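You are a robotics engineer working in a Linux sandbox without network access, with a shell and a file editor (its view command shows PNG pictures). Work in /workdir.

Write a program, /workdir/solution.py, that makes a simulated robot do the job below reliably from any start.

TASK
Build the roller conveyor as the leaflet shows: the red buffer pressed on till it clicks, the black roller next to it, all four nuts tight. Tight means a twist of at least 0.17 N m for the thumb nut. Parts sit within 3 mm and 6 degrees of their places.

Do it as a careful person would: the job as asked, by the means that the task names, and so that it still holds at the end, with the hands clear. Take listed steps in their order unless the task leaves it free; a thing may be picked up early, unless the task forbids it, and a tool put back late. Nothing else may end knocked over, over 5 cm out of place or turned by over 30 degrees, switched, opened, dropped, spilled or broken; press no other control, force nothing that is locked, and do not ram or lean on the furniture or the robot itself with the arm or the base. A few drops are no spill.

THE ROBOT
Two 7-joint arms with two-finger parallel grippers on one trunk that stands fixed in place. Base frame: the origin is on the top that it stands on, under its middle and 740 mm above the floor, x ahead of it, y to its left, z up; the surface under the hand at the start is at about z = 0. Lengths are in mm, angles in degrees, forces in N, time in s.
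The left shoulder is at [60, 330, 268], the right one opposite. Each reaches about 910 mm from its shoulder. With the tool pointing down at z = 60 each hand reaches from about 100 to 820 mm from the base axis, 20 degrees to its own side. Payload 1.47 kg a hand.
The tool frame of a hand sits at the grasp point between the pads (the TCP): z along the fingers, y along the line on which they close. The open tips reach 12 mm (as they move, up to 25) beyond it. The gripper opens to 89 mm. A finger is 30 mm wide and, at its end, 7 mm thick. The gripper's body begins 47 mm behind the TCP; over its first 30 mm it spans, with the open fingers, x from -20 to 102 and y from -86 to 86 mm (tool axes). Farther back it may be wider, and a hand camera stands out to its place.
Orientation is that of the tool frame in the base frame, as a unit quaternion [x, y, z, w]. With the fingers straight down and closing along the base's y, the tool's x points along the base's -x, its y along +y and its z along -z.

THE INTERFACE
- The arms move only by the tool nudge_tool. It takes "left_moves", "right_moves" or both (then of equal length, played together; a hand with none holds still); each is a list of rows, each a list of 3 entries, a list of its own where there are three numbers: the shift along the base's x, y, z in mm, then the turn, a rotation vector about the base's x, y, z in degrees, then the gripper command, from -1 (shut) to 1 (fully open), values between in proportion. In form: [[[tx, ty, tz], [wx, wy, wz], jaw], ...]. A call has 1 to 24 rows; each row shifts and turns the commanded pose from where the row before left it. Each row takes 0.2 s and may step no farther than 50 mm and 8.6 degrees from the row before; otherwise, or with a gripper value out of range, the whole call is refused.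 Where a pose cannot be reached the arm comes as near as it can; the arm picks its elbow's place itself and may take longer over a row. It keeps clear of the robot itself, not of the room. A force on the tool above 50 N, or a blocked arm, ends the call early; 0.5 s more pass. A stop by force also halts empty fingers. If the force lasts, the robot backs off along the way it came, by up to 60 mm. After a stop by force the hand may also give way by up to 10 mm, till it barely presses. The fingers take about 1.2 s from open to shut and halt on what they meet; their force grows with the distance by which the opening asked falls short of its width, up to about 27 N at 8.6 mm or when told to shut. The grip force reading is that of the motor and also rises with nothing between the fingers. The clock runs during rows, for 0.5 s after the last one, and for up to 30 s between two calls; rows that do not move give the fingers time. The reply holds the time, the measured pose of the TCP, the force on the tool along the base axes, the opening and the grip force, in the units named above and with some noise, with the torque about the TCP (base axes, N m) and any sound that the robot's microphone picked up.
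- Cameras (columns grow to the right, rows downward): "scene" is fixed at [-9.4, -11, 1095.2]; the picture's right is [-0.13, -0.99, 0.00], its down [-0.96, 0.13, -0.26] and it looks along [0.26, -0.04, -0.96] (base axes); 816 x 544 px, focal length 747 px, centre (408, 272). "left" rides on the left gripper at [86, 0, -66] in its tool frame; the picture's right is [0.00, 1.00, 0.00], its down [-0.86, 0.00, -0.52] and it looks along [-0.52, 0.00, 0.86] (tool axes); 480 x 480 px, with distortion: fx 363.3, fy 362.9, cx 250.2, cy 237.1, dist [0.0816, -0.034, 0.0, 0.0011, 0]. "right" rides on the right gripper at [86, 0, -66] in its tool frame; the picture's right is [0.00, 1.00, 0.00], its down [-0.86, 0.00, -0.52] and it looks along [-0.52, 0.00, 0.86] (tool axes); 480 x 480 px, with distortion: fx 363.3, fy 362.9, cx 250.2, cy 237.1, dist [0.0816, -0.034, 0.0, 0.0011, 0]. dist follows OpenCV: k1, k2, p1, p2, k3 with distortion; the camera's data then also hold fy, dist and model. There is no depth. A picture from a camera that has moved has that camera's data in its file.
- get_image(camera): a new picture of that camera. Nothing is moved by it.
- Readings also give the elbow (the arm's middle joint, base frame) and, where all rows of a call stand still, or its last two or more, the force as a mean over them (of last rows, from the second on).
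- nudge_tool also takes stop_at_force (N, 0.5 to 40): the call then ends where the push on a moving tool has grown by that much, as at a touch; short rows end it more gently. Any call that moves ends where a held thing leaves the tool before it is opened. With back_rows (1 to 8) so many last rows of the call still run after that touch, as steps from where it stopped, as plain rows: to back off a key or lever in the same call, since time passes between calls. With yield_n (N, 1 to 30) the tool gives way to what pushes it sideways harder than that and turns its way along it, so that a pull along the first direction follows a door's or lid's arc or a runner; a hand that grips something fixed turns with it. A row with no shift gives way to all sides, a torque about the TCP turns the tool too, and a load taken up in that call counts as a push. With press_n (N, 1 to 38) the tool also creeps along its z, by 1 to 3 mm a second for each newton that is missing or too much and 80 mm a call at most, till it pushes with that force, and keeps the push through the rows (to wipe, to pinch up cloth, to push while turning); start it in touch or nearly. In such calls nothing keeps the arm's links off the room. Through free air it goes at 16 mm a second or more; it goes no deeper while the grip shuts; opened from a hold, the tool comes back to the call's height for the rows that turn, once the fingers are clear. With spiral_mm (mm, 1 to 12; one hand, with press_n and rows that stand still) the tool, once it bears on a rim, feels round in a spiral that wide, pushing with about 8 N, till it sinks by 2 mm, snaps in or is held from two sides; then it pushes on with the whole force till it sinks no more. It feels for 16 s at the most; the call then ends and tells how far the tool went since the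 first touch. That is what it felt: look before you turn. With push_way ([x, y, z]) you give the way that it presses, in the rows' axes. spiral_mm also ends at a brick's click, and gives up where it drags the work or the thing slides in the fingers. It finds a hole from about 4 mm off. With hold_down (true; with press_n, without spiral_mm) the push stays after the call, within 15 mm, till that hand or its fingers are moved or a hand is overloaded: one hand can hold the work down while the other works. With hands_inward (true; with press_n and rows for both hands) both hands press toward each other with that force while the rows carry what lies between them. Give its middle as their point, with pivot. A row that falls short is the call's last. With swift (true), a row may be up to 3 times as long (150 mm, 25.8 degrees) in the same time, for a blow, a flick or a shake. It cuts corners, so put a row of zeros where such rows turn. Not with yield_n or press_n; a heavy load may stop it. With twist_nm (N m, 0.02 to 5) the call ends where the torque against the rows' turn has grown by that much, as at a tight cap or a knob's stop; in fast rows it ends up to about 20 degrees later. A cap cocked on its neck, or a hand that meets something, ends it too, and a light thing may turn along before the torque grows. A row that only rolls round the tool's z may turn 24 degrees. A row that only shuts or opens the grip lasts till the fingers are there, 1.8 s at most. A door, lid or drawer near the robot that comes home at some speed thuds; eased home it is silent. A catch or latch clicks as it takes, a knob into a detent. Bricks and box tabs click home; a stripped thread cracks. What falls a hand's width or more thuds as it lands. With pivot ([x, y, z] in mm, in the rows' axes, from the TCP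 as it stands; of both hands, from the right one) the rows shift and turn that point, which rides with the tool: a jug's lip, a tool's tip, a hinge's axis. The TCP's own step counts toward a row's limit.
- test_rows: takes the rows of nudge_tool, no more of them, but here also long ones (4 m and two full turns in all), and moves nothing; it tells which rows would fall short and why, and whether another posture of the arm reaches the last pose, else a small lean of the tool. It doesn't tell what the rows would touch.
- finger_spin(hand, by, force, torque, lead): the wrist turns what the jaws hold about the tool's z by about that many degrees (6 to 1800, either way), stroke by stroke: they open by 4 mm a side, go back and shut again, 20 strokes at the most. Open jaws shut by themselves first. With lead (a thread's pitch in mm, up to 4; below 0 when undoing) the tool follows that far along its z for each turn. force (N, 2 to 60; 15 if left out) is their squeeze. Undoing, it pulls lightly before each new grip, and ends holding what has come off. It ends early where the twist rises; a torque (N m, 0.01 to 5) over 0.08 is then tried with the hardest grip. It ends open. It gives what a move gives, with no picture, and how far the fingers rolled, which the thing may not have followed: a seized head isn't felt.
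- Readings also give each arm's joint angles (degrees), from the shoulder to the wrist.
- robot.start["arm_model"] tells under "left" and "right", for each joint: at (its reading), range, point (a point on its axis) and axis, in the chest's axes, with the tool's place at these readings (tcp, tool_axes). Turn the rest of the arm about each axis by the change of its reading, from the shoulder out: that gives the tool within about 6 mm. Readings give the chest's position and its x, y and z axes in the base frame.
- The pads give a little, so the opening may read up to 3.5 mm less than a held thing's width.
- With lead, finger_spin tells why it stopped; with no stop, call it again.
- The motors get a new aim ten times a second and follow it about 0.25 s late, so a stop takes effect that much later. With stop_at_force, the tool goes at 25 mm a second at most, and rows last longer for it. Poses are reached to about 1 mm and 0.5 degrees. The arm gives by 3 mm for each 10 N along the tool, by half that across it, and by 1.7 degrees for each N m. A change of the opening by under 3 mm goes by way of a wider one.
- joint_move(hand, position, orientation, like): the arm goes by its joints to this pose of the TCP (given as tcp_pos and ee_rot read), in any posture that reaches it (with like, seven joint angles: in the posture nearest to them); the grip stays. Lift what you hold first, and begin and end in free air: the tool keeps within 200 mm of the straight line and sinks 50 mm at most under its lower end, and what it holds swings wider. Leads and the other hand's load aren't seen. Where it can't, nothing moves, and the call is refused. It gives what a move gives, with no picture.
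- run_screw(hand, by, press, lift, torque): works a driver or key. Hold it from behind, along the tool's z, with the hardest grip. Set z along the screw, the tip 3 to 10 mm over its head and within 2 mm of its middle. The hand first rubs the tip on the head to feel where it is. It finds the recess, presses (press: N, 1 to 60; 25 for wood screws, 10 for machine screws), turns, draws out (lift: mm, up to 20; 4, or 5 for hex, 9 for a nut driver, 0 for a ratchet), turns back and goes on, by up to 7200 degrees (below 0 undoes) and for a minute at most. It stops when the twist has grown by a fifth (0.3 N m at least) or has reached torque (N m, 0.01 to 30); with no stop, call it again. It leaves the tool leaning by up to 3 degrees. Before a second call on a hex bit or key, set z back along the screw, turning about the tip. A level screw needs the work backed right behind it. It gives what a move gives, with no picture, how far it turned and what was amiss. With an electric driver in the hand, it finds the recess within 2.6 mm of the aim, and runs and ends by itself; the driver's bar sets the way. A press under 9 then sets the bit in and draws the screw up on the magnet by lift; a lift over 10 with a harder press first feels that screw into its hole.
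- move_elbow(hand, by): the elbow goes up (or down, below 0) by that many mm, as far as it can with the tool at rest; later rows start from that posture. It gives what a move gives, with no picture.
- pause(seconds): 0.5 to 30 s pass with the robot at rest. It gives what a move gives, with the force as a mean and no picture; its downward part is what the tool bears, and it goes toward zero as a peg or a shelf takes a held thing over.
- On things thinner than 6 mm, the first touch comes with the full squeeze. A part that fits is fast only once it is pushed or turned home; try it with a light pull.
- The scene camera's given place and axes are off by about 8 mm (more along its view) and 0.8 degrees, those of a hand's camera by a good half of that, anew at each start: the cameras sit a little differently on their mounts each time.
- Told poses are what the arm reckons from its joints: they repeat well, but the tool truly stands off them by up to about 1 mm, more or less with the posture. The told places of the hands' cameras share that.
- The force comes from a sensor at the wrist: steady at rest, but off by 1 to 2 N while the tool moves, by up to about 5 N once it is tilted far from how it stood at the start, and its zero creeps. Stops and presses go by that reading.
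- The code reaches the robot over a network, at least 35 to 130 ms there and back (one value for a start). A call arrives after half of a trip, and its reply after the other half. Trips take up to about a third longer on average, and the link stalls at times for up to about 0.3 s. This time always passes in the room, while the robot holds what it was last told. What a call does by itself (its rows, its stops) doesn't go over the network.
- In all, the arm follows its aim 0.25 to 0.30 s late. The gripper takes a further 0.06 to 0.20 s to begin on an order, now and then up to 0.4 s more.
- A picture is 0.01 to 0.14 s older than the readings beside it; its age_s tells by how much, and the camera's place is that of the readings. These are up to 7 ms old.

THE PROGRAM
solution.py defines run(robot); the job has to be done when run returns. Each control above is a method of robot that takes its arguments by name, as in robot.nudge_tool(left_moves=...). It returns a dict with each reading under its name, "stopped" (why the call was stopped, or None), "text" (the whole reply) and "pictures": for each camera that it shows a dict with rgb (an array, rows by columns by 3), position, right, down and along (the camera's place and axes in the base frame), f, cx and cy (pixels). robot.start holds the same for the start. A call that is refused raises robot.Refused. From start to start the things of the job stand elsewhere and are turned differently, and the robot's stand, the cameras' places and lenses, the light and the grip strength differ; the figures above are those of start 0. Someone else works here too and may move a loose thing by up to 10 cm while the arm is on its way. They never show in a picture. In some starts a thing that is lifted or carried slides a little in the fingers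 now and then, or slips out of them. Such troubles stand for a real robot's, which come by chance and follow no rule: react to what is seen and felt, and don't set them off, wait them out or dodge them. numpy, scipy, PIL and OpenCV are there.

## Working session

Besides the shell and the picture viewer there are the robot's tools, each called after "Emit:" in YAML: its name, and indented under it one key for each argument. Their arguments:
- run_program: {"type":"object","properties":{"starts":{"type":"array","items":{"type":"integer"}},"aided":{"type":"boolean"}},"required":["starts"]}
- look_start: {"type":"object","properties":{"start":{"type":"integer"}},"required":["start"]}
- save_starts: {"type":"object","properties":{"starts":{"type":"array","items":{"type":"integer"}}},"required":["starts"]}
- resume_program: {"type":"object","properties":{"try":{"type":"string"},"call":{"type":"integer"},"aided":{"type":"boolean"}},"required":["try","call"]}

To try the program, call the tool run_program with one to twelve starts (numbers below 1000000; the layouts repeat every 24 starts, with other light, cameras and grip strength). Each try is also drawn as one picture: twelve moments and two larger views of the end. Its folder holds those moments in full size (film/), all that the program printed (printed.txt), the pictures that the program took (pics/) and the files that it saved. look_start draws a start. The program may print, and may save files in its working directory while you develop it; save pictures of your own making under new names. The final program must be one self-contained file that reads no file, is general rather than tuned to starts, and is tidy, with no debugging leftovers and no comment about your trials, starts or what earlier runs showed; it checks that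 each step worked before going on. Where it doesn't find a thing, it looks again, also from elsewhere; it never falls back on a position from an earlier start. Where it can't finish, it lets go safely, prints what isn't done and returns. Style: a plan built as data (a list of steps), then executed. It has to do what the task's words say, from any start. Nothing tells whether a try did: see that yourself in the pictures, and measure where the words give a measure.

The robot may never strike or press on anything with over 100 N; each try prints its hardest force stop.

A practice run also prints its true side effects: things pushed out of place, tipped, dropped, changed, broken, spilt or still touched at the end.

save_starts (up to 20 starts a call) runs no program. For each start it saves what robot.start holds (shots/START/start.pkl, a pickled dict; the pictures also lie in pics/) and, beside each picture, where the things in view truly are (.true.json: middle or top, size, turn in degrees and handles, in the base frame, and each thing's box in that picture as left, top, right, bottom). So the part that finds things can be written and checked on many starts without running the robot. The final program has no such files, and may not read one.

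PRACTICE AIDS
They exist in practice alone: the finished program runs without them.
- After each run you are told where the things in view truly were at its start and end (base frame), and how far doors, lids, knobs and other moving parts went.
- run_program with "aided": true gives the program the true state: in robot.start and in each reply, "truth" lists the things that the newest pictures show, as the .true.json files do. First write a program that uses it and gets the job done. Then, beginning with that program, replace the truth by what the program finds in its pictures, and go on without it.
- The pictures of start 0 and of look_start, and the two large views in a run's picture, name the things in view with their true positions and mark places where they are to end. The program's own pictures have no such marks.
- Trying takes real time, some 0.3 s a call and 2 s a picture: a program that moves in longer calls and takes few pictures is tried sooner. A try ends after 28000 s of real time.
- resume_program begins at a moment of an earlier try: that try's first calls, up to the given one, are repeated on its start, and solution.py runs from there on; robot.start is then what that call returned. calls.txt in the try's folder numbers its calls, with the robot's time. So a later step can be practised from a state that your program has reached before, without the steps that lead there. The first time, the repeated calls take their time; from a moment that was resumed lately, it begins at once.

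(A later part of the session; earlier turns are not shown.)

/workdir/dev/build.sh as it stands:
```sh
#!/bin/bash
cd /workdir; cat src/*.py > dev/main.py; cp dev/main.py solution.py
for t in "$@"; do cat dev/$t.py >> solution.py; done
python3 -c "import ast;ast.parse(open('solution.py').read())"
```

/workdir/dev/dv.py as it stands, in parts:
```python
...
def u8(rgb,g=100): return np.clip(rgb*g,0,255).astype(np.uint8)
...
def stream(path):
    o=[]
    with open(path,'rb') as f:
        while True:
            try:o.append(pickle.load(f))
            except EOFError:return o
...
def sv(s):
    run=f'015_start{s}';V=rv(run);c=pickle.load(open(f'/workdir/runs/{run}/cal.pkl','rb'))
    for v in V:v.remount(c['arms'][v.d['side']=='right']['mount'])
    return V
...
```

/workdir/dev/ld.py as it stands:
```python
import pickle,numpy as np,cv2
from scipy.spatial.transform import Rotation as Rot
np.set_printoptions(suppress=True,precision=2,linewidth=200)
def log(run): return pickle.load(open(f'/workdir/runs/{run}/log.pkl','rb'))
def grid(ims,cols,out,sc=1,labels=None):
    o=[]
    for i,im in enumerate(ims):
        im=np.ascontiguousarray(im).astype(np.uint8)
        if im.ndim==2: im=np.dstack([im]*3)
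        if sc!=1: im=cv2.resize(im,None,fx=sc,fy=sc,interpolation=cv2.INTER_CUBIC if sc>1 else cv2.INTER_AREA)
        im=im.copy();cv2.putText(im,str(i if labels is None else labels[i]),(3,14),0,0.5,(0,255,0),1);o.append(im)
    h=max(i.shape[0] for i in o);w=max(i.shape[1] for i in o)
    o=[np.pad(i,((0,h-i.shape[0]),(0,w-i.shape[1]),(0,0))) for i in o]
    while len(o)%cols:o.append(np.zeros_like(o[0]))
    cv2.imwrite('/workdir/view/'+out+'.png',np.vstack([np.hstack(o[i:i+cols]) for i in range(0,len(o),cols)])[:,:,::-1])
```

```bash
cd /workdir && python3 - <<'E'
import sys;sys.path.insert(0,'dev')
from dv import *
for run in ('014_start21','013_start21'):
    C=stream(f'runs/{run}/calls.pkl')
    seen=set()
    for n,k,r in C:
        t=r.get('text','')
        if 'heard' in t or (r.get('stopped') and r['stopped'][:25] not in seen):
            seen.add((r.get('stopped') or '')[:25]);print(run,n,{a:b for a,b in k.items() if 'moves' not in a});print(t[:900]);print(r.keys());print('---')
E
```

```text
014_start21 finger_spin {'hand': 'left', 'by': 720, 'lead': 1.0, 'torque': 0.25}
clock: 589.7
left_tcp_pos: [256.0, 163.0, 99.0]
left_ee_rot: [0.941, -0.339, 0.001, -0.001]
left_contact_force: [0.4, -0.4, -0.1]
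left_mean force: [0.33, -0.41, 0.03]
left_moment: [0.05, 0.06, 0.0]
left_opening: 35.3
left_finger_force: 0.1
left_joint angles: [37.0, -31.4, 4.3, 168.7, 3.0, 42.6, -1.3]
left_elbow: [-29.1, 392.0, 544.8]
right_tcp_pos: [329.6, -329.9, 299.8]
right_ee_rot: [0.866, 0.499, 0.002, -0.001]
right_contact_force: [0.1, 0.4, 0.0]
right_mean force: [0.09, 0.44, -0.07]
right_moment: [-0.05, 0.02, 0.0]
right_opening: 25.9
right_finger_force: 0.1
right_joint angles: [94.4, -84.8, -40.2, 134.0, -47.3, 118.7, 2.5]
right_elbow: [116.0, -614.8, 334.2]
chest position: [0.0, -0.0, 267.8]
chest axes: [[1.0, 0.0, 0.0], [0.0, 1.0, 0.0], [0.0, 0.0, 1.0]]
fingers rolled: 416.0
strokes: 5
stopped: the twist at the wrist rose to the torque asked for
dict_keys(['stopped', 'text', 'clock', 'left_tcp_pos', 'left_ee_rot', 'left_contact_force', 'left_mean force', 'left_moment', 'left_opening', 'left_finger_force', 'left_joint angles', 'left_elbow', 'right_tcp_pos', 'right_ee_rot', 'right_contact_force', 'right_mean force', 'right_moment', 'right_opening', 'right_finger_force', 'right_joint angles', 'right_elbow', 'chest position', 'chest axes', 'fingers rolled', 'strokes', 'pictures', 'wall'])
---
014_start21 nudge_tool {'twist_nm': 0.2}
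clock: 592.1
left_tcp_pos: [256.0, 163.0, 99.1]
left_ee_rot: [0.939, -0.343, 0.001, -0.001]
left_contact_force: [0.6, -0.1, -0.1]
left_moment: [0.05, 0.03, -0.09]
left_opening: 23.5
left_finger_force: 27.6
left_joint angles: [37.0, -31.4, 4.2, 168.7, 3.0, 42.6, -1.8]
left_elbow: [-29.1, 392.0, 544.8]
right_tcp_pos: [329.6, -329.9, 299.8]
right_ee_rot: [0.866, 0.499, 0.002, -0.001]
right_contact_force: [0.1, 0.6, -0.1]
right_moment: [-0.09, 0.02, 0.0]
right_opening: 25.9
right_finger_force: 0.1
right_joint angles: [94.4, -84.8, -40.2, 134.0, -47.3, 118.7, 2.5]
right_elbow: [116.0, -614.8, 334.2]
left joints allow a turn about the tool's z of: [220.0, -220.0]
chest position: [0.0, -0.0, 267.8]
chest axes: [[1.0, 0.0, 0.0], [0.0, 1.0, 0.0], [0.0, 0.0, 1.0]]
stopped in row 2 (left hand): the torque grew by the amount asked; the commanded pose is now the measured one
dict_keys(['stopped', 'text', 'clock', 'left_tcp_pos', 'left_ee_rot', 'left_contact_force', 'left_moment', 'left_opening', 'left_finger_force', 'left_joint angles', 'left_elbow', 'right_tcp_pos', 'right_ee_rot', 'right_contact_force', 'right_moment', 'right_opening', 'right_finger_force', 'right_joint angles', 'right_elbow', "left joints allow a turn about the tool's z of", 'chest position', 'chest axes', 'stopped in row 2 (left hand)', 'pictures', 'wall'])
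---
014_start21 nudge_tool {'twist_nm': 0.3}
clock: 595.6
left_tcp_pos: [256.1, 162.9, 99.0]
left_ee_rot: [0.939, -0.345, 0.001, -0.001]
left_contact_force: [-0.3, -0.3, 1.2]
left_moment: [0.11, 0.06, -0.05]
left_opening: 23.5
left_finger_force: 28.2
left_joint angles: [37.0, -31.4, 4.1, 168.7, 3.1, 42.6, -2.0]
left_elbow: [-29.1, 392.0, 544.8]
right_tcp_pos: [329.6, -329.9, 299.8]
right_ee_rot: [0.866, 0.499, 0.002, -0.001]
right_contact_force: [0.3, 0.7, -0.3]
right_moment: [-0.1, 0.04, 0.0]
right_opening: 25.9
right_finger_force: 0.1
right_joint angles: [94.4, -84.8, -40.2, 134.0, -47.3, 118.7, 2.5]
right_elbow: [116.0, -614.8, 334.2]
left joints allow a turn about the tool's z of: [220.0, -220.0]
chest position: [0.0, -0.0, 267.8]
chest axes: [[1.0, 0.0, 0.0], [0.0, 1.0, 0.0], [0.0, 0.0, 1.0]]
stopped in row 3 (left hand): the torque grew by the amount asked; the commanded pose is now the measured one
dict_keys(['stopped', 'text', 'clock', 'left_tcp_pos', 'left_ee_rot', 'left_contact_force', 'left_moment', 'left_opening', 'left_finger_force', 'left_joint angles', 'left_elbow', 'right_tcp_pos', 'right_ee_rot', 'right_contact_force', 'right_moment', 'right_opening', 'right_finger_force', 'right_joint angles', 'right_elbow', "left joints allow a turn about the tool's z of", 'chest position', 'chest axes', 'stopped in row 3 (left hand)', 'pictures', 'wall'])
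---
013_start21 nudge_tool {'stop_at_force': 3}
clock: 23.3
left_tcp_pos: [302.1, -79.2, 95.2]
left_ee_rot: [0.707, -0.707, 0.0, 0.001]
left_contact_force: [0.2, 0.0, 0.5]
left_moment: [0.0, 0.01, 0.0]
left_opening: 22.1
left_finger_force: 28.1
left_joint angles: [36.7, 13.0, 23.1, 125.8, -7.2, 42.4, -25.4]
left_elbow: [138.1, 246.1, 543.0]
right_tcp_pos: [330.3, -330.6, 299.7]
right_ee_rot: [0.498, 0.867, 0.001, 0.001]
right_contact_force: [0.4, 0.4, 0.1]
right_moment: [-0.06, 0.06, 0.0]
right_opening: 88.8
right_finger_force: 0.1
right_joint angles: [32.8, -46.4, -22.6, 139.9, -16.2, 84.4, -101.9]
right_elbow: [-80.1, -444.1, 505.0]
left joints allow a turn about the tool's z of: [180.0, -210.0]
chest position: [0.0, -0.0, 267.8]
chest axes: [[1.0, 0.0, 0.0], [0.0, 1.0, 0.0], [0.0, 0.0, 1.0]]
stopped in row 3 (left hand): the force on the tool changed by as much as was asked; the commanded pose now lies on the row's line, as far alo
dict_keys(['stopped', 'text', 'clock', 'left_tcp_pos', 'left_ee_rot', 'left_contact_force', 'left_moment', 'left_opening', 'left_finger_force', 'left_joint angles', 'left_elbow', 'right_tcp_pos', 'right_ee_rot', 'right_contact_force', 'right_moment', 'right_opening', 'right_finger_force', 'right_joint angles', 'right_elbow', "left joints allow a turn about the tool's z of", 'chest position', 'chest axes', 'stopped in row 3 (left hand)', 'pictures', 'wall'])
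---
013_start21 nudge_tool {'stop_at_force': 3}
clock: 30.5
left_tcp_pos: [301.9, -76.4, 83.3]
left_ee_rot: [-0.707, 0.708, -0.002, 0.0]
left_contact_force: [1.2, -4.1, -2.5]
left_moment: [0.01, 0.01, 0.04]
left_opening: 22.1
left_finger_force: 27.4
left_joint angles: [36.7, 13.9, 22.8, 127.0, -8.2, 40.2, -25.0]
left_elbow: [142.0, 244.1, 541.1]
right_tcp_pos: [330.3, -330.5, 299.7]
right_ee_rot: [0.499, 0.867, 0.001, 0.001]
right_contact_force: [0.0, 0.1, 0.1]
right_moment: [-0.01, 0.01, 0.0]
right_opening: 88.8
right_finger_force: 0.1
right_joint angles: [32.8, -46.4, -22.6, 139.9, -16.2, 84.3, -101.9]
right_elbow: [-80.1, -444.1, 505.0]
left joints allow a turn about the tool's z of: [180.0, -210.0]
chest position: [0.0, -0.0, 267.8]
chest axes: [[1.0, 0.0, 0.0], [0.0, 1.0, 0.0], [0.0, 0.0, 1.0]]
heard: snap
stopped in row 8 (left hand): the force on the tool changed by as much as was asked; the commanded pose now lies on the row's
dict_keys(['stopped', 'text', 'clock', 'left_tcp_pos', 'left_ee_rot', 'left_contact_force', 'left_moment', 'left_opening', 'left_finger_force', 'left_joint angles', 'left_elbow', 'right_tcp_pos', 'right_ee_rot', 'right_contact_force', 'right_moment', 'right_opening', 'right_finger_force', 'right_joint angles', 'right_elbow', "left joints allow a turn about the tool's z of", 'chest position', 'chest axes', 'heard', 'stopped in row 8 (left hand)', 'pictures', 'wall'])
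---
013_start21 nudge_tool {}
clock: 31.3
left_tcp_pos: [301.6, -77.1, 97.2]
left_ee_rot: [-0.706, 0.708, -0.001, -0.001]
left_contact_force: [-0.1, 0.0, 0.1]
left_moment: [0.01, -0.01, 0.0]
left_opening: 22.1
left_finger_force: 27.9
left_joint angles: [36.4, 12.4, 23.3, 126.2, -7.2, 42.5, -25.6]
left_elbow: [136.0, 248.2, 544.1]
right_tcp_pos: [330.3, -330.6, 299.7]
right_ee_rot: [0.499, 0.867, 0.001, 0.001]
right_contact_force: [0.0, 0.1, 0.1]
right_moment: [-0.02, 0.01, 0.0]
right_opening: 88.8
right_finger_force: 0.0
right_joint angles: [32.8, -46.4, -22.6, 139.9, -16.2, 84.4, -101.9]
right_elbow: [-80.1, -444.1, 505.0]
left joints allow a turn about the tool's z of: [180.0, -210.0]
chest position: [0.0, -0.0, 267.8]
chest axes: [[1.0, 0.0, 0.0], [0.0, 1.0, 0.0], [0.0, 0.0, 1.0]]
heard: pop
dict_keys(['stopped', 'text', 'clock', 'left_tcp_pos', 'left_ee_rot', 'left_contact_force', 'left_moment', 'left_opening', 'left_finger_force', 'left_joint angles', 'left_elbow', 'right_tcp_pos', 'right_ee_rot', 'right_contact_force', 'right_moment', 'right_opening', 'right_finger_force', 'right_joint angles', 'right_elbow', "left joints allow a turn about the tool's z of", 'chest position', 'chest axes', 'heard', 'pictures', 'wall'])
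---
013_start21 nudge_tool {'stop_at_force': 3}
clock: 45.2
left_tcp_pos: [302.0, -76.3, 83.5]
left_ee_rot: [-0.707, 0.708, -0.001, -0.001]
left_contact_force: [0.2, 0.1, -1.3]
left_moment: [0.03, -0.04, 0.01]
left_opening: 22.1
left_finger_force: 27.7
left_joint angles: [36.4, 13.9, 23.0, 127.0, -8.2, 40.3, -24.9]
left_elbow: [142.1, 243.9, 541.0]
right_tcp_pos: [330.3, -330.5, 299.7]
right_ee_rot: [0.498, 0.867, 0.001, 0.001]
right_contact_force: [0.1, 0.1, -0.2]
right_moment: [-0.02, 0.01, 0.0]
right_opening: 88.8
right_finger_force: 0.1
right_joint angles: [32.8, -46.4, -22.6, 139.9, -16.2, 84.4, -101.9]
right_elbow: [-80.1, -444.1, 505.0]
left joints allow a turn about the tool's z of: [180.0, -210.0]
chest position: [0.0, -0.0, 267.8]
chest axes: [[1.0, 0.0, 0.0], [0.0, 1.0, 0.0], [0.0, 0.0, 1.0]]
heard: snap
stopped in row 8 (left hand): the force on the tool changed by as much as was asked; the commanded pose now lies on the r
dict_keys(['stopped', 'text', 'clock', 'left_tcp_pos', 'left_ee_rot', 'left_contact_force', 'left_moment', 'left_opening', 'left_finger_force', 'left_joint angles', 'left_elbow', 'right_tcp_pos', 'right_ee_rot', 'right_contact_force', 'right_moment', 'right_opening', 'right_finger_force', 'right_joint angles', 'right_elbow', "left joints allow a turn about the tool's z of", 'chest position', 'chest axes', 'heard', 'stopped in row 8 (left hand)', 'pictures', 'wall'])
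---
013_start21 nudge_tool {}
clock: 46.0
left_tcp_pos: [302.1, -77.7, 96.8]
left_ee_rot: [-0.707, 0.708, 0.002, -0.001]
left_contact_force: [-0.2, 0.1, 0.0]
left_moment: [0.01, -0.02, 0.01]
left_opening: 22.1
left_finger_force: 28.0
left_joint angles: [36.1, 12.7, 23.6, 125.8, -7.1, 43.0, -25.8]
left_elbow: [138.0, 247.2, 542.9]
right_tcp_pos: [330.3, -330.5, 299.7]
right_ee_rot: [0.498, 0.867, 0.001, 0.001]
right_contact_force: [0.2, 0.0, 0.3]
right_moment: [-0.01, 0.03, 0.0]
right_opening: 88.8
right_finger_force: 0.0
right_joint angles: [32.8, -46.4, -22.6, 139.9, -16.2, 84.4, -101.9]
right_elbow: [-80.1, -444.1, 505.0]
left joints allow a turn about the tool's z of: [180.0, -210.0]
chest position: [0.0, -0.0, 267.8]
chest axes: [[1.0, 0.0, 0.0], [0.0, 1.0, 0.0], [0.0, 0.0, 1.0]]
heard: pop
dict_keys(['stopped', 'text', 'clock', 'left_tcp_pos', 'left_ee_rot', 'left_contact_force', 'left_moment', 'left_opening', 'left_finger_force', 'left_joint angles', 'left_elbow', 'right_tcp_pos', 'right_ee_rot', 'right_contact_force', 'right_moment', 'right_opening', 'right_finger_force', 'right_joint angles', 'right_elbow', "left joints allow a turn about the tool's z of", 'chest position', 'chest axes', 'heard', 'pictures', 'wall'])
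---
013_start21 nudge_tool {'stop_at_force': 3}
clock: 48.8
left_tcp_pos: [302.0, -77.3, 93.9]
left_ee_rot: [0.708, -0.707, -0.002, 0.001]
left_contact_force: [0.1, 0.4, 0.5]
left_moment: [0.03, 0.0, 0.0]
left_opening: 22.1
left_finger_force: 28.4
left_joint angles: [36.2, 13.0, 23.5, 125.9, -7.3, 42.6, -25.3]
left_elbow: [138.8, 245.9, 543.0]
right_tcp_pos: [330.3, -330.5, 299.7]
right_ee_rot: [0.499, 0.867, 0.001, 0.001]
right_contact_force: [0.3, 0.2, 0.3]
right_moment: [-0.04, 0.05, 0.0]
right_opening: 88.8
right_finger_force: 0.1
right_joint angles: [32.8, -46.4, -22.6, 139.9, -16.2, 84.4, -101.9]
right_elbow: [-80.1, -444.1, 505.0]
left joints allow a turn about the tool's z of: [180.0, -210.0]
chest position: [0.0, -0.0, 267.8]
chest axes: [[1.0, 0.0, 0.0], [0.0, 1.0, 0.0], [0.0, 0.0, 1.0]]
stopped in row 4 (left hand): the force on the tool changed by as much as was asked; the commanded pose now lies on the row's line, as far 
dict_keys(['stopped', 'text', 'clock', 'left_tcp_pos', 'left_ee_rot', 'left_contact_force', 'left_moment', 'left_opening', 'left_finger_force', 'left_joint angles', 'left_elbow', 'right_tcp_pos', 'right_ee_rot', 'right_contact_force', 'right_moment', 'right_opening', 'right_finger_force', 'right_joint angles', 'right_elbow', "left joints allow a turn about the tool's z of", 'chest position', 'chest axes', 'stopped in row 4 (left hand)', 'pictures', 'wall'])
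---
013_start21 nudge_tool {'press_n': 20}
clock: 54.2
left_tcp_pos: [302.0, -77.1, 82.7]
left_ee_rot: [-0.707, 0.707, 0.002, -0.001]
left_contact_force: [-4.5, 9.5, 19.2]
left_mean force: [-4.5, 9.22, 18.69]
left_moment: [0.16, 0.16, -0.03]
left_opening: 21.6
left_finger_force: 28.1
left_joint angles: [36.4, 14.4, 23.2, 126.4, -8.3, 40.8, -24.8]
left_elbow: [144.1, 242.0, 539.9]
right_tcp_pos: [330.3, -330.4, 299.9]
right_ee_rot: [0.498, 0.867, 0.001, 0.001]
right_contact_force: [0.0, 0.0, 0.0]
right_mean force: [0.15, 0.11, 0.13]
right_moment: [-0.01, 0.0, 0.0]
right_opening: 88.8
right_finger_force: 0.0
right_joint angles: [32.8, -46.4, -22.6, 139.9, -16.2, 84.3, -101.9]
right_elbow: [-80.1, -444.1, 505.0]
left joints allow a turn about the tool's z of: [180.0, -210.0]
chest position: [0.0, -0.0, 267.8]
chest axes: [[1.0, 0.0, 0.0002], [0.0, 1.0, -0.0001], [-0.0002, 0.0001, 1.0]]
heard: snap
dict_keys(['stopped', 'text', 'clock', 'left_tcp_pos', 'left_ee_rot', 'left_contact_force', 'left_mean force', 'left_moment', 'left_opening', 'left_finger_force', 'left_joint angles', 'left_elbow', 'right_tcp_pos', 'right_ee_rot', 'right_contact_force', 'right_mean force', 'right_moment', 'right_opening', 'right_finger_force', 'right_joint angles', 'right_elbow', "left joints allow a turn about the tool's z of", 'chest position', 'chest axes', 'heard', 'pictures', 'wall'])
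---
013_start21 nudge_tool {'stop_at_force': 3}
clock: 61.4
left_tcp_pos: [301.9, -80.8, 71.7]
left_ee_rot: [-0.705, 0.71, -0.001, -0.001]
left_contact_force: [0.3, 0.3, 0.9]
left_moment: [0.01, 0.02, -0.02]
left_opening: 21.1
left_finger_force: 27.7
left_joint angles: [36.9, 16.2, 22.8, 126.4, -9.7, 38.9, -23.9]
left_elbow: [149.9, 236.9, 536.0]
right_tcp_pos: [330.3, -330.4, 299.8]
right_ee_rot: [0.498, 0.867, 0.001, 0.001]
right_contact_force: [0.1, -0.2, 0.1]
right_moment: [0.02, 0.01, 0.0]
right_opening: 88.8
right_finger_force: 0.0
right_joint angles: [32.8, -46.4, -22.6, 139.9, -16.2, 84.4, -101.9]
right_elbow: [-80.1, -444.1, 505.0]
left joints allow a turn about the tool's z of: [180.0, -210.0]
chest position: [0.0, -0.0, 267.8]
chest axes: [[1.0, 0.0, 0.0], [0.0, 1.0, 0.0], [0.0, 0.0, 1.0]]
stopped in row 6 (left hand): the force on the tool changed by as much as was asked; the commanded pose now lies on the row's line, as f
dict_keys(['stopped', 'text', 'clock', 'left_tcp_pos', 'left_ee_rot', 'left_contact_force', 'left_moment', 'left_opening', 'left_finger_force', 'left_joint angles', 'left_elbow', 'right_tcp_pos', 'right_ee_rot', 'right_contact_force', 'right_moment', 'right_opening', 'right_finger_force', 'right_joint angles', 'right_elbow', "left joints allow a turn about the tool's z of", 'chest position', 'chest axes', 'stopped in row 6 (left hand)', 'pictures', 'wall'])
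---
013_start21 nudge_tool {'stop_at_force': 2.5}
clock: 76.7
left_tcp_pos: [226.8, 162.3, 69.6]
left_ee_rot: [0.708, -0.706, -0.002, 0.001]
left_contact_force: [-0.9, 0.4, 0.4]
left_moment: [0.0, -0.02, 0.02]
left_opening: 22.1
left_finger_force: 0.0
left_joint angles: [34.5, -31.1, 14.1, 174.0, 12.3, 37.1, -53.1]
left_elbow: [-36.0, 380.0, 545.0]
right_tcp_pos: [330.3, -330.5, 299.8]
right_ee_rot: [0.499, 0.867, 0.001, 0.001]
right_contact_force: [0.1, 0.1, 0.4]
right_moment: [-0.02, 0.01, 0.01]
right_opening: 88.8
right_finger_force: 0.1
right_joint angles: [32.8, -46.4, -22.6, 139.9, -16.2, 84.3, -101.9]
right_elbow: [-80.0, -444.2, 504.9]
left joints allow a turn about the tool's z of: [170.0, -150.0]
chest position: [0.0, -0.0, 267.8]
chest axes: [[1.0, 0.0, 0.0], [0.0, 1.0, 0.0], [0.0, 0.0, 1.0]]
stopped in row 11 (left hand): the force on the tool changed by as much as was asked; the commanded pose now lies on the row's line, as
dict_keys(['stopped', 'text', 'clock', 'left_tcp_pos', 'left_ee_rot', 'left_contact_force', 'left_moment', 'left_opening', 'left_finger_force', 'left_joint angles', 'left_elbow', 'right_tcp_pos', 'right_ee_rot', 'right_contact_force', 'right_moment', 'right_opening', 'right_finger_force', 'right_joint angles', 'right_elbow', "left joints allow a turn about the tool's z of", 'chest position', 'chest axes', 'stopped in row 11 (left hand)', 'pictures', 'wall'])
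---
013_start21 nudge_tool {'stop_at_force': 2.5}
clock: 81.4
left_tcp_pos: [221.6, 163.2, 63.4]
left_ee_rot: [-0.705, 0.71, -0.002, 0.002]
left_contact_force: [-2.2, 1.0, 1.1]
left_moment: [-0.02, -0.09, 0.03]
left_opening: 22.1
left_finger_force: 0.1
left_joint angles: [35.7, -31.2, 14.6, 175.6, 12.6, 35.2, -52.4]
left_elbow: [-36.0, 382.0, 544.9]
right_tcp_pos: [330.3, -330.5, 299.8]
right_ee_rot: [0.499, 0.867, 0.001, 0.001]
right_contact_force: [0.0, 0.1, 0.5]
right_moment: [-0.01, 0.0, 0.0]
right_opening: 88.8
right_finger_force: 0.2
right_joint angles: [32.8, -46.4, -22.6, 139.9, -16.2, 84.3, -101.9]
right_elbow: [-80.1, -444.1, 504.9]
left joints allow a turn about the tool's z of: [170.0, -130.0]
chest position: [0.0, -0.0, 267.8]
chest axes: [[1.0, 0.0, 0.0], [0.0, 1.0, 0.0], [0.0, 0.0, 1.0]]
stopped in row 12 (left hand): the force on the tool changed by as much as was asked; the commanded pose now lies on the row's line, as 
dict_keys(['stopped', 'text', 'clock', 'left_tcp_pos', 'left_ee_rot', 'left_contact_force', 'left_moment', 'left_opening', 'left_finger_force', 'left_joint angles', 'left_elbow', 'right_tcp_pos', 'right_ee_rot', 'right_contact_force', 'right_moment', 'right_opening', 'right_finger_force', 'right_joint angles', 'right_elbow', "left joints allow a turn about the tool's z of", 'chest position', 'chest axes', 'stopped in row 12 (left hand)', 'pictures', 'wall'])
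---
013_start21 nudge_tool {'stop_at_force': 2.5}
clock: 86.5
left_tcp_pos: [216.9, 162.5, 59.0]
left_ee_rot: [0.708, -0.706, 0.001, 0.0]
left_contact_force: [-2.4, 0.7, 1.9]
left_moment: [0.0, -0.14, 0.04]
left_opening: 22.1
left_finger_force: 0.1
left_joint angles: [36.6, -30.6, 14.6, 176.2, 13.2, 34.1, -51.6]
left_elbow: [-33.1, 382.0, 546.0]
right_tcp_pos: [330.3, -330.5, 299.8]
right_ee_rot: [0.499, 0.867, 0.001, 0.001]
right_contact_force: [0.0, 0.3, 0.1]
right_moment: [-0.04, 0.0, 0.0]
right_opening: 88.8
right_finger_force: 0.1
right_joint angles: [32.8, -46.4, -22.6, 139.9, -16.2, 84.3, -101.9]
right_elbow: [-80.1, -444.3, 505.1]
left joints allow a turn about the tool's z of: [180.0, -120.0]
chest position: [0.0, -0.0, 267.8]
chest axes: [[1.0, 0.0, 0.0], [0.0, 1.0, 0.0], [0.0, 0.0, 1.0]]
stopped in row 13 (left hand): the force on the tool changed by as much as was asked; the commanded pose now lies on the row's line, as far 
dict_keys(['stopped', 'text', 'clock', 'left_tcp_pos', 'left_ee_rot', 'left_contact_force', 'left_moment', 'left_opening', 'left_finger_force', 'left_joint angles', 'left_elbow', 'right_tcp_pos', 'right_ee_rot', 'right_contact_force', 'right_moment', 'right_opening', 'right_finger_force', 'right_joint angles', 'right_elbow', "left joints allow a turn about the tool's z of", 'chest position', 'chest axes', 'stopped in row 13 (left hand)', 'pictures', 'wall'])
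---
013_start21 nudge_tool {'stop_at_force': 2.5}
clock: 93.3
left_tcp_pos: [207.0, 162.8, 52.4]
left_ee_rot: [-0.706, 0.708, 0.0, 0.002]
left_contact_force: [-0.5, 0.2, 0.2]
left_moment: [-0.01, -0.05, 0.01]
left_opening: 22.1
left_finger_force: 0.0
left_joint angles: [38.4, -30.7, 15.5, 177.6, 14.0, 33.0, -50.1]
left_elbow: [-32.1, 384.9, 545.8]
right_tcp_pos: [330.3, -330.6, 299.8]
right_ee_rot: [0.499, 0.867, 0.001, 0.001]
right_contact_force: [-0.2, 0.1, 0.0]
right_moment: [-0.02, -0.02, 0.0]
right_opening: 88.8
right_finger_force: 0.1
right_joint angles: [32.8, -46.4, -22.6, 139.9, -16.2, 84.4, -101.9]
right_elbow: [-80.1, -444.3, 505.1]
left joints allow a turn about the tool's z of: [180.0, -100.0]
chest position: [0.0, -0.0, 267.8]
chest axes: [[1.0, 0.0, 0.0], [0.0, 1.0, 0.0], [0.0, 0.0, 1.0]]
stopped in row 5 (left hand): the force on the tool changed by as much as was asked; the commanded pose now lies on the row's line, as 
dict_keys(['stopped', 'text', 'clock', 'left_tcp_pos', 'left_ee_rot', 'left_contact_force', 'left_moment', 'left_opening', 'left_finger_force', 'left_joint angles', 'left_elbow', 'right_tcp_pos', 'right_ee_rot', 'right_contact_force', 'right_moment', 'right_opening', 'right_finger_force', 'right_joint angles', 'right_elbow', "left joints allow a turn about the tool's z of", 'chest position', 'chest axes', 'stopped in row 5 (left hand)', 'pictures', 'wall'])
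---
013_start21 nudge_tool {'stop_at_force': 2.5}
clock: 100.2
left_tcp_pos: [195.8, 162.7, 47.4]
left_ee_rot: [0.708, -0.706, 0.002, -0.005]
left_contact_force: [-0.3, 0.5, 0.3]
left_moment: [-0.01, 0.01, 0.02]
left_opening: 22.3
left_finger_force: 0.3
left_joint angles: [40.8, -31.5, 16.7, 179.4, 15.5, 31.8, -47.9]
left_elbow: [-32.9, 391.0, 544.0]
right_tcp_pos: [330.4, -330.5, 299.7]
right_ee_rot: [0.498, 0.867, 0.001, 0.001]
right_contact_force: [0.6, 0.1, -0.5]
right_moment: [-0.02, 0.06, 0.01]
right_opening: 88.8
right_finger_force: 0.1
right_joint angles: [32.8, -46.4, -22.6, 139.9, -16.2, 84.3, -101.9]
right_elbow: [-80.1, -444.3, 505.1]
left joints allow a turn about the tool's z of: [180.0, -70.0]
chest position: [0.0, -0.0, 267.8]
chest axes: [[1.0, 0.0, -0.0001], [0.0, 1.0, 0.0002], [0.0001, -0.0002, 1.0]]
stops so far: 2, the hardest at 50 N
stopped in row 7 (left hand): the force on the tool passed its limit at 50 N (the 
dict_keys(['stopped', 'text', 'clock', 'left_tcp_pos', 'left_ee_rot', 'left_contact_force', 'left_moment', 'left_opening', 'left_finger_force', 'left_joint angles', 'left_elbow', 'right_tcp_pos', 'right_ee_rot', 'right_contact_force', 'right_moment', 'right_opening', 'right_finger_force', 'right_joint angles', 'right_elbow', "left joints allow a turn about the tool's z of", 'chest position', 'chest axes', 'stops so far', 'stopped in row 7 (left hand)', 'pictures', 'wall'])
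---
013_start21 nudge_tool {'stop_at_force': 2.5}
clock: 110.9
left_tcp_pos: [255.9, 162.2, 39.9]
left_ee_rot: [0.708, -0.707, 0.001, 0.002]
left_contact_force: [-0.8, 0.6, 1.0]
left_moment: [-0.05, -0.02, -0.01]
left_opening: 22.3
left_finger_force: 0.1
left_joint angles: [33.0, -16.9, 9.4, 171.5, 7.1, 25.2, -54.3]
left_elbow: [25.1, 341.9, 562.9]
right_tcp_pos: [330.3, -330.4, 299.8]
right_ee_rot: [0.498, 0.867, 0.001, 0.001]
right_contact_force: [0.1, 0.3, 0.1]
right_moment: [-0.03, 0.02, 0.0]
right_opening: 88.8
right_finger_force: 0.1
right_joint angles: [32.8, -46.4, -22.6, 139.9, -16.2, 84.3, -101.9]
right_elbow: [-80.1, -444.3, 505.1]
left joints allow a turn about the tool's z of: [170.0, -240.0]
chest position: [0.0, -0.0, 267.8]
chest axes: [[1.0, 0.0, 0.0], [0.0, 1.0, 0.0], [0.0, 0.0, 1.0]]
stops so far: 2, the hardest at 50 N
stopped in row 17 (left hand): the force on the tool changed by as much as was asked; the commanded
dict_keys(['stopped', 'text', 'clock', 'left_tcp_pos', 'left_ee_rot', 'left_contact_force', 'left_moment', 'left_opening', 'left_finger_force', 'left_joint angles', 'left_elbow', 'right_tcp_pos', 'right_ee_rot', 'right_contact_force', 'right_moment', 'right_opening', 'right_finger_force', 'right_joint angles', 'right_elbow', "left joints allow a turn about the tool's z of", 'chest position', 'chest axes', 'stops so far', 'stopped in row 17 (left hand)', 'pictures', 'wall'])
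---
013_start21 nudge_tool {'stop_at_force': 2.5}
clock: 130.3
left_tcp_pos: [256.8, 138.2, 33.4]
left_ee_rot: [-0.707, 0.707, 0.001, -0.001]
left_contact_force: [0.1, 0.0, 0.9]
left_moment: [0.02, 0.01, 0.0]
left_opening: 22.3
left_finger_force: 0.2
left_joint angles: [34.8, -11.4, 11.0, 168.3, 5.7, 23.1, -49.7]
left_elbow: [47.8, 326.2, 565.0]
right_tcp_pos: [330.3, -330.5, 299.8]
right_ee_rot: [0.498, 0.867, 0.001, 0.001]
right_contact_force: [0.0, 0.2, 0.3]
right_moment: [-0.03, 0.0, 0.01]
right_opening: 88.8
right_finger_force: 0.1
right_joint angles: [32.7, -46.4, -22.6, 139.9, -16.2, 84.3, -101.9]
right_elbow: [-80.1, -444.3, 505.1]
left joints allow a turn about the tool's z of: [140.0, -250.0]
chest position: [0.0, -0.0, 267.8]
chest axes: [[1.0, 0.0, 0.0], [0.0, 1.0, 0.0], [0.0, 0.0, 1.0]]
stops so far: 3, the hardest at 50 N
stopped in row 9 (left hand): the force on the tool changed by as much as was asked; the commanded pos
dict_keys(['stopped', 'text', 'clock', 'left_tcp_pos', 'left_ee_rot', 'left_contact_force', 'left_moment', 'left_opening', 'left_finger_force', 'left_joint angles', 'left_elbow', 'right_tcp_pos', 'right_ee_rot', 'right_contact_force', 'right_moment', 'right_opening', 'right_finger_force', 'right_joint angles', 'right_elbow', "left joints allow a turn about the tool's z of", 'chest position', 'chest axes', 'stops so far', 'stopped in row 9 (left hand)', 'pictures', 'wall'])
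---
```

```bash
cd /workdir/dev && ./build.sh && cat > t4.py <<'E'
from dv import *
ims=[]
for s in (1,7,13,18):
    V=sv(s)
    ims+=[u8(V[i].rgb,90) for i in (0,1,8)]
grid(ims,3,'a',0.8)
E
python3 t4.py
```

```text
(no output)
```

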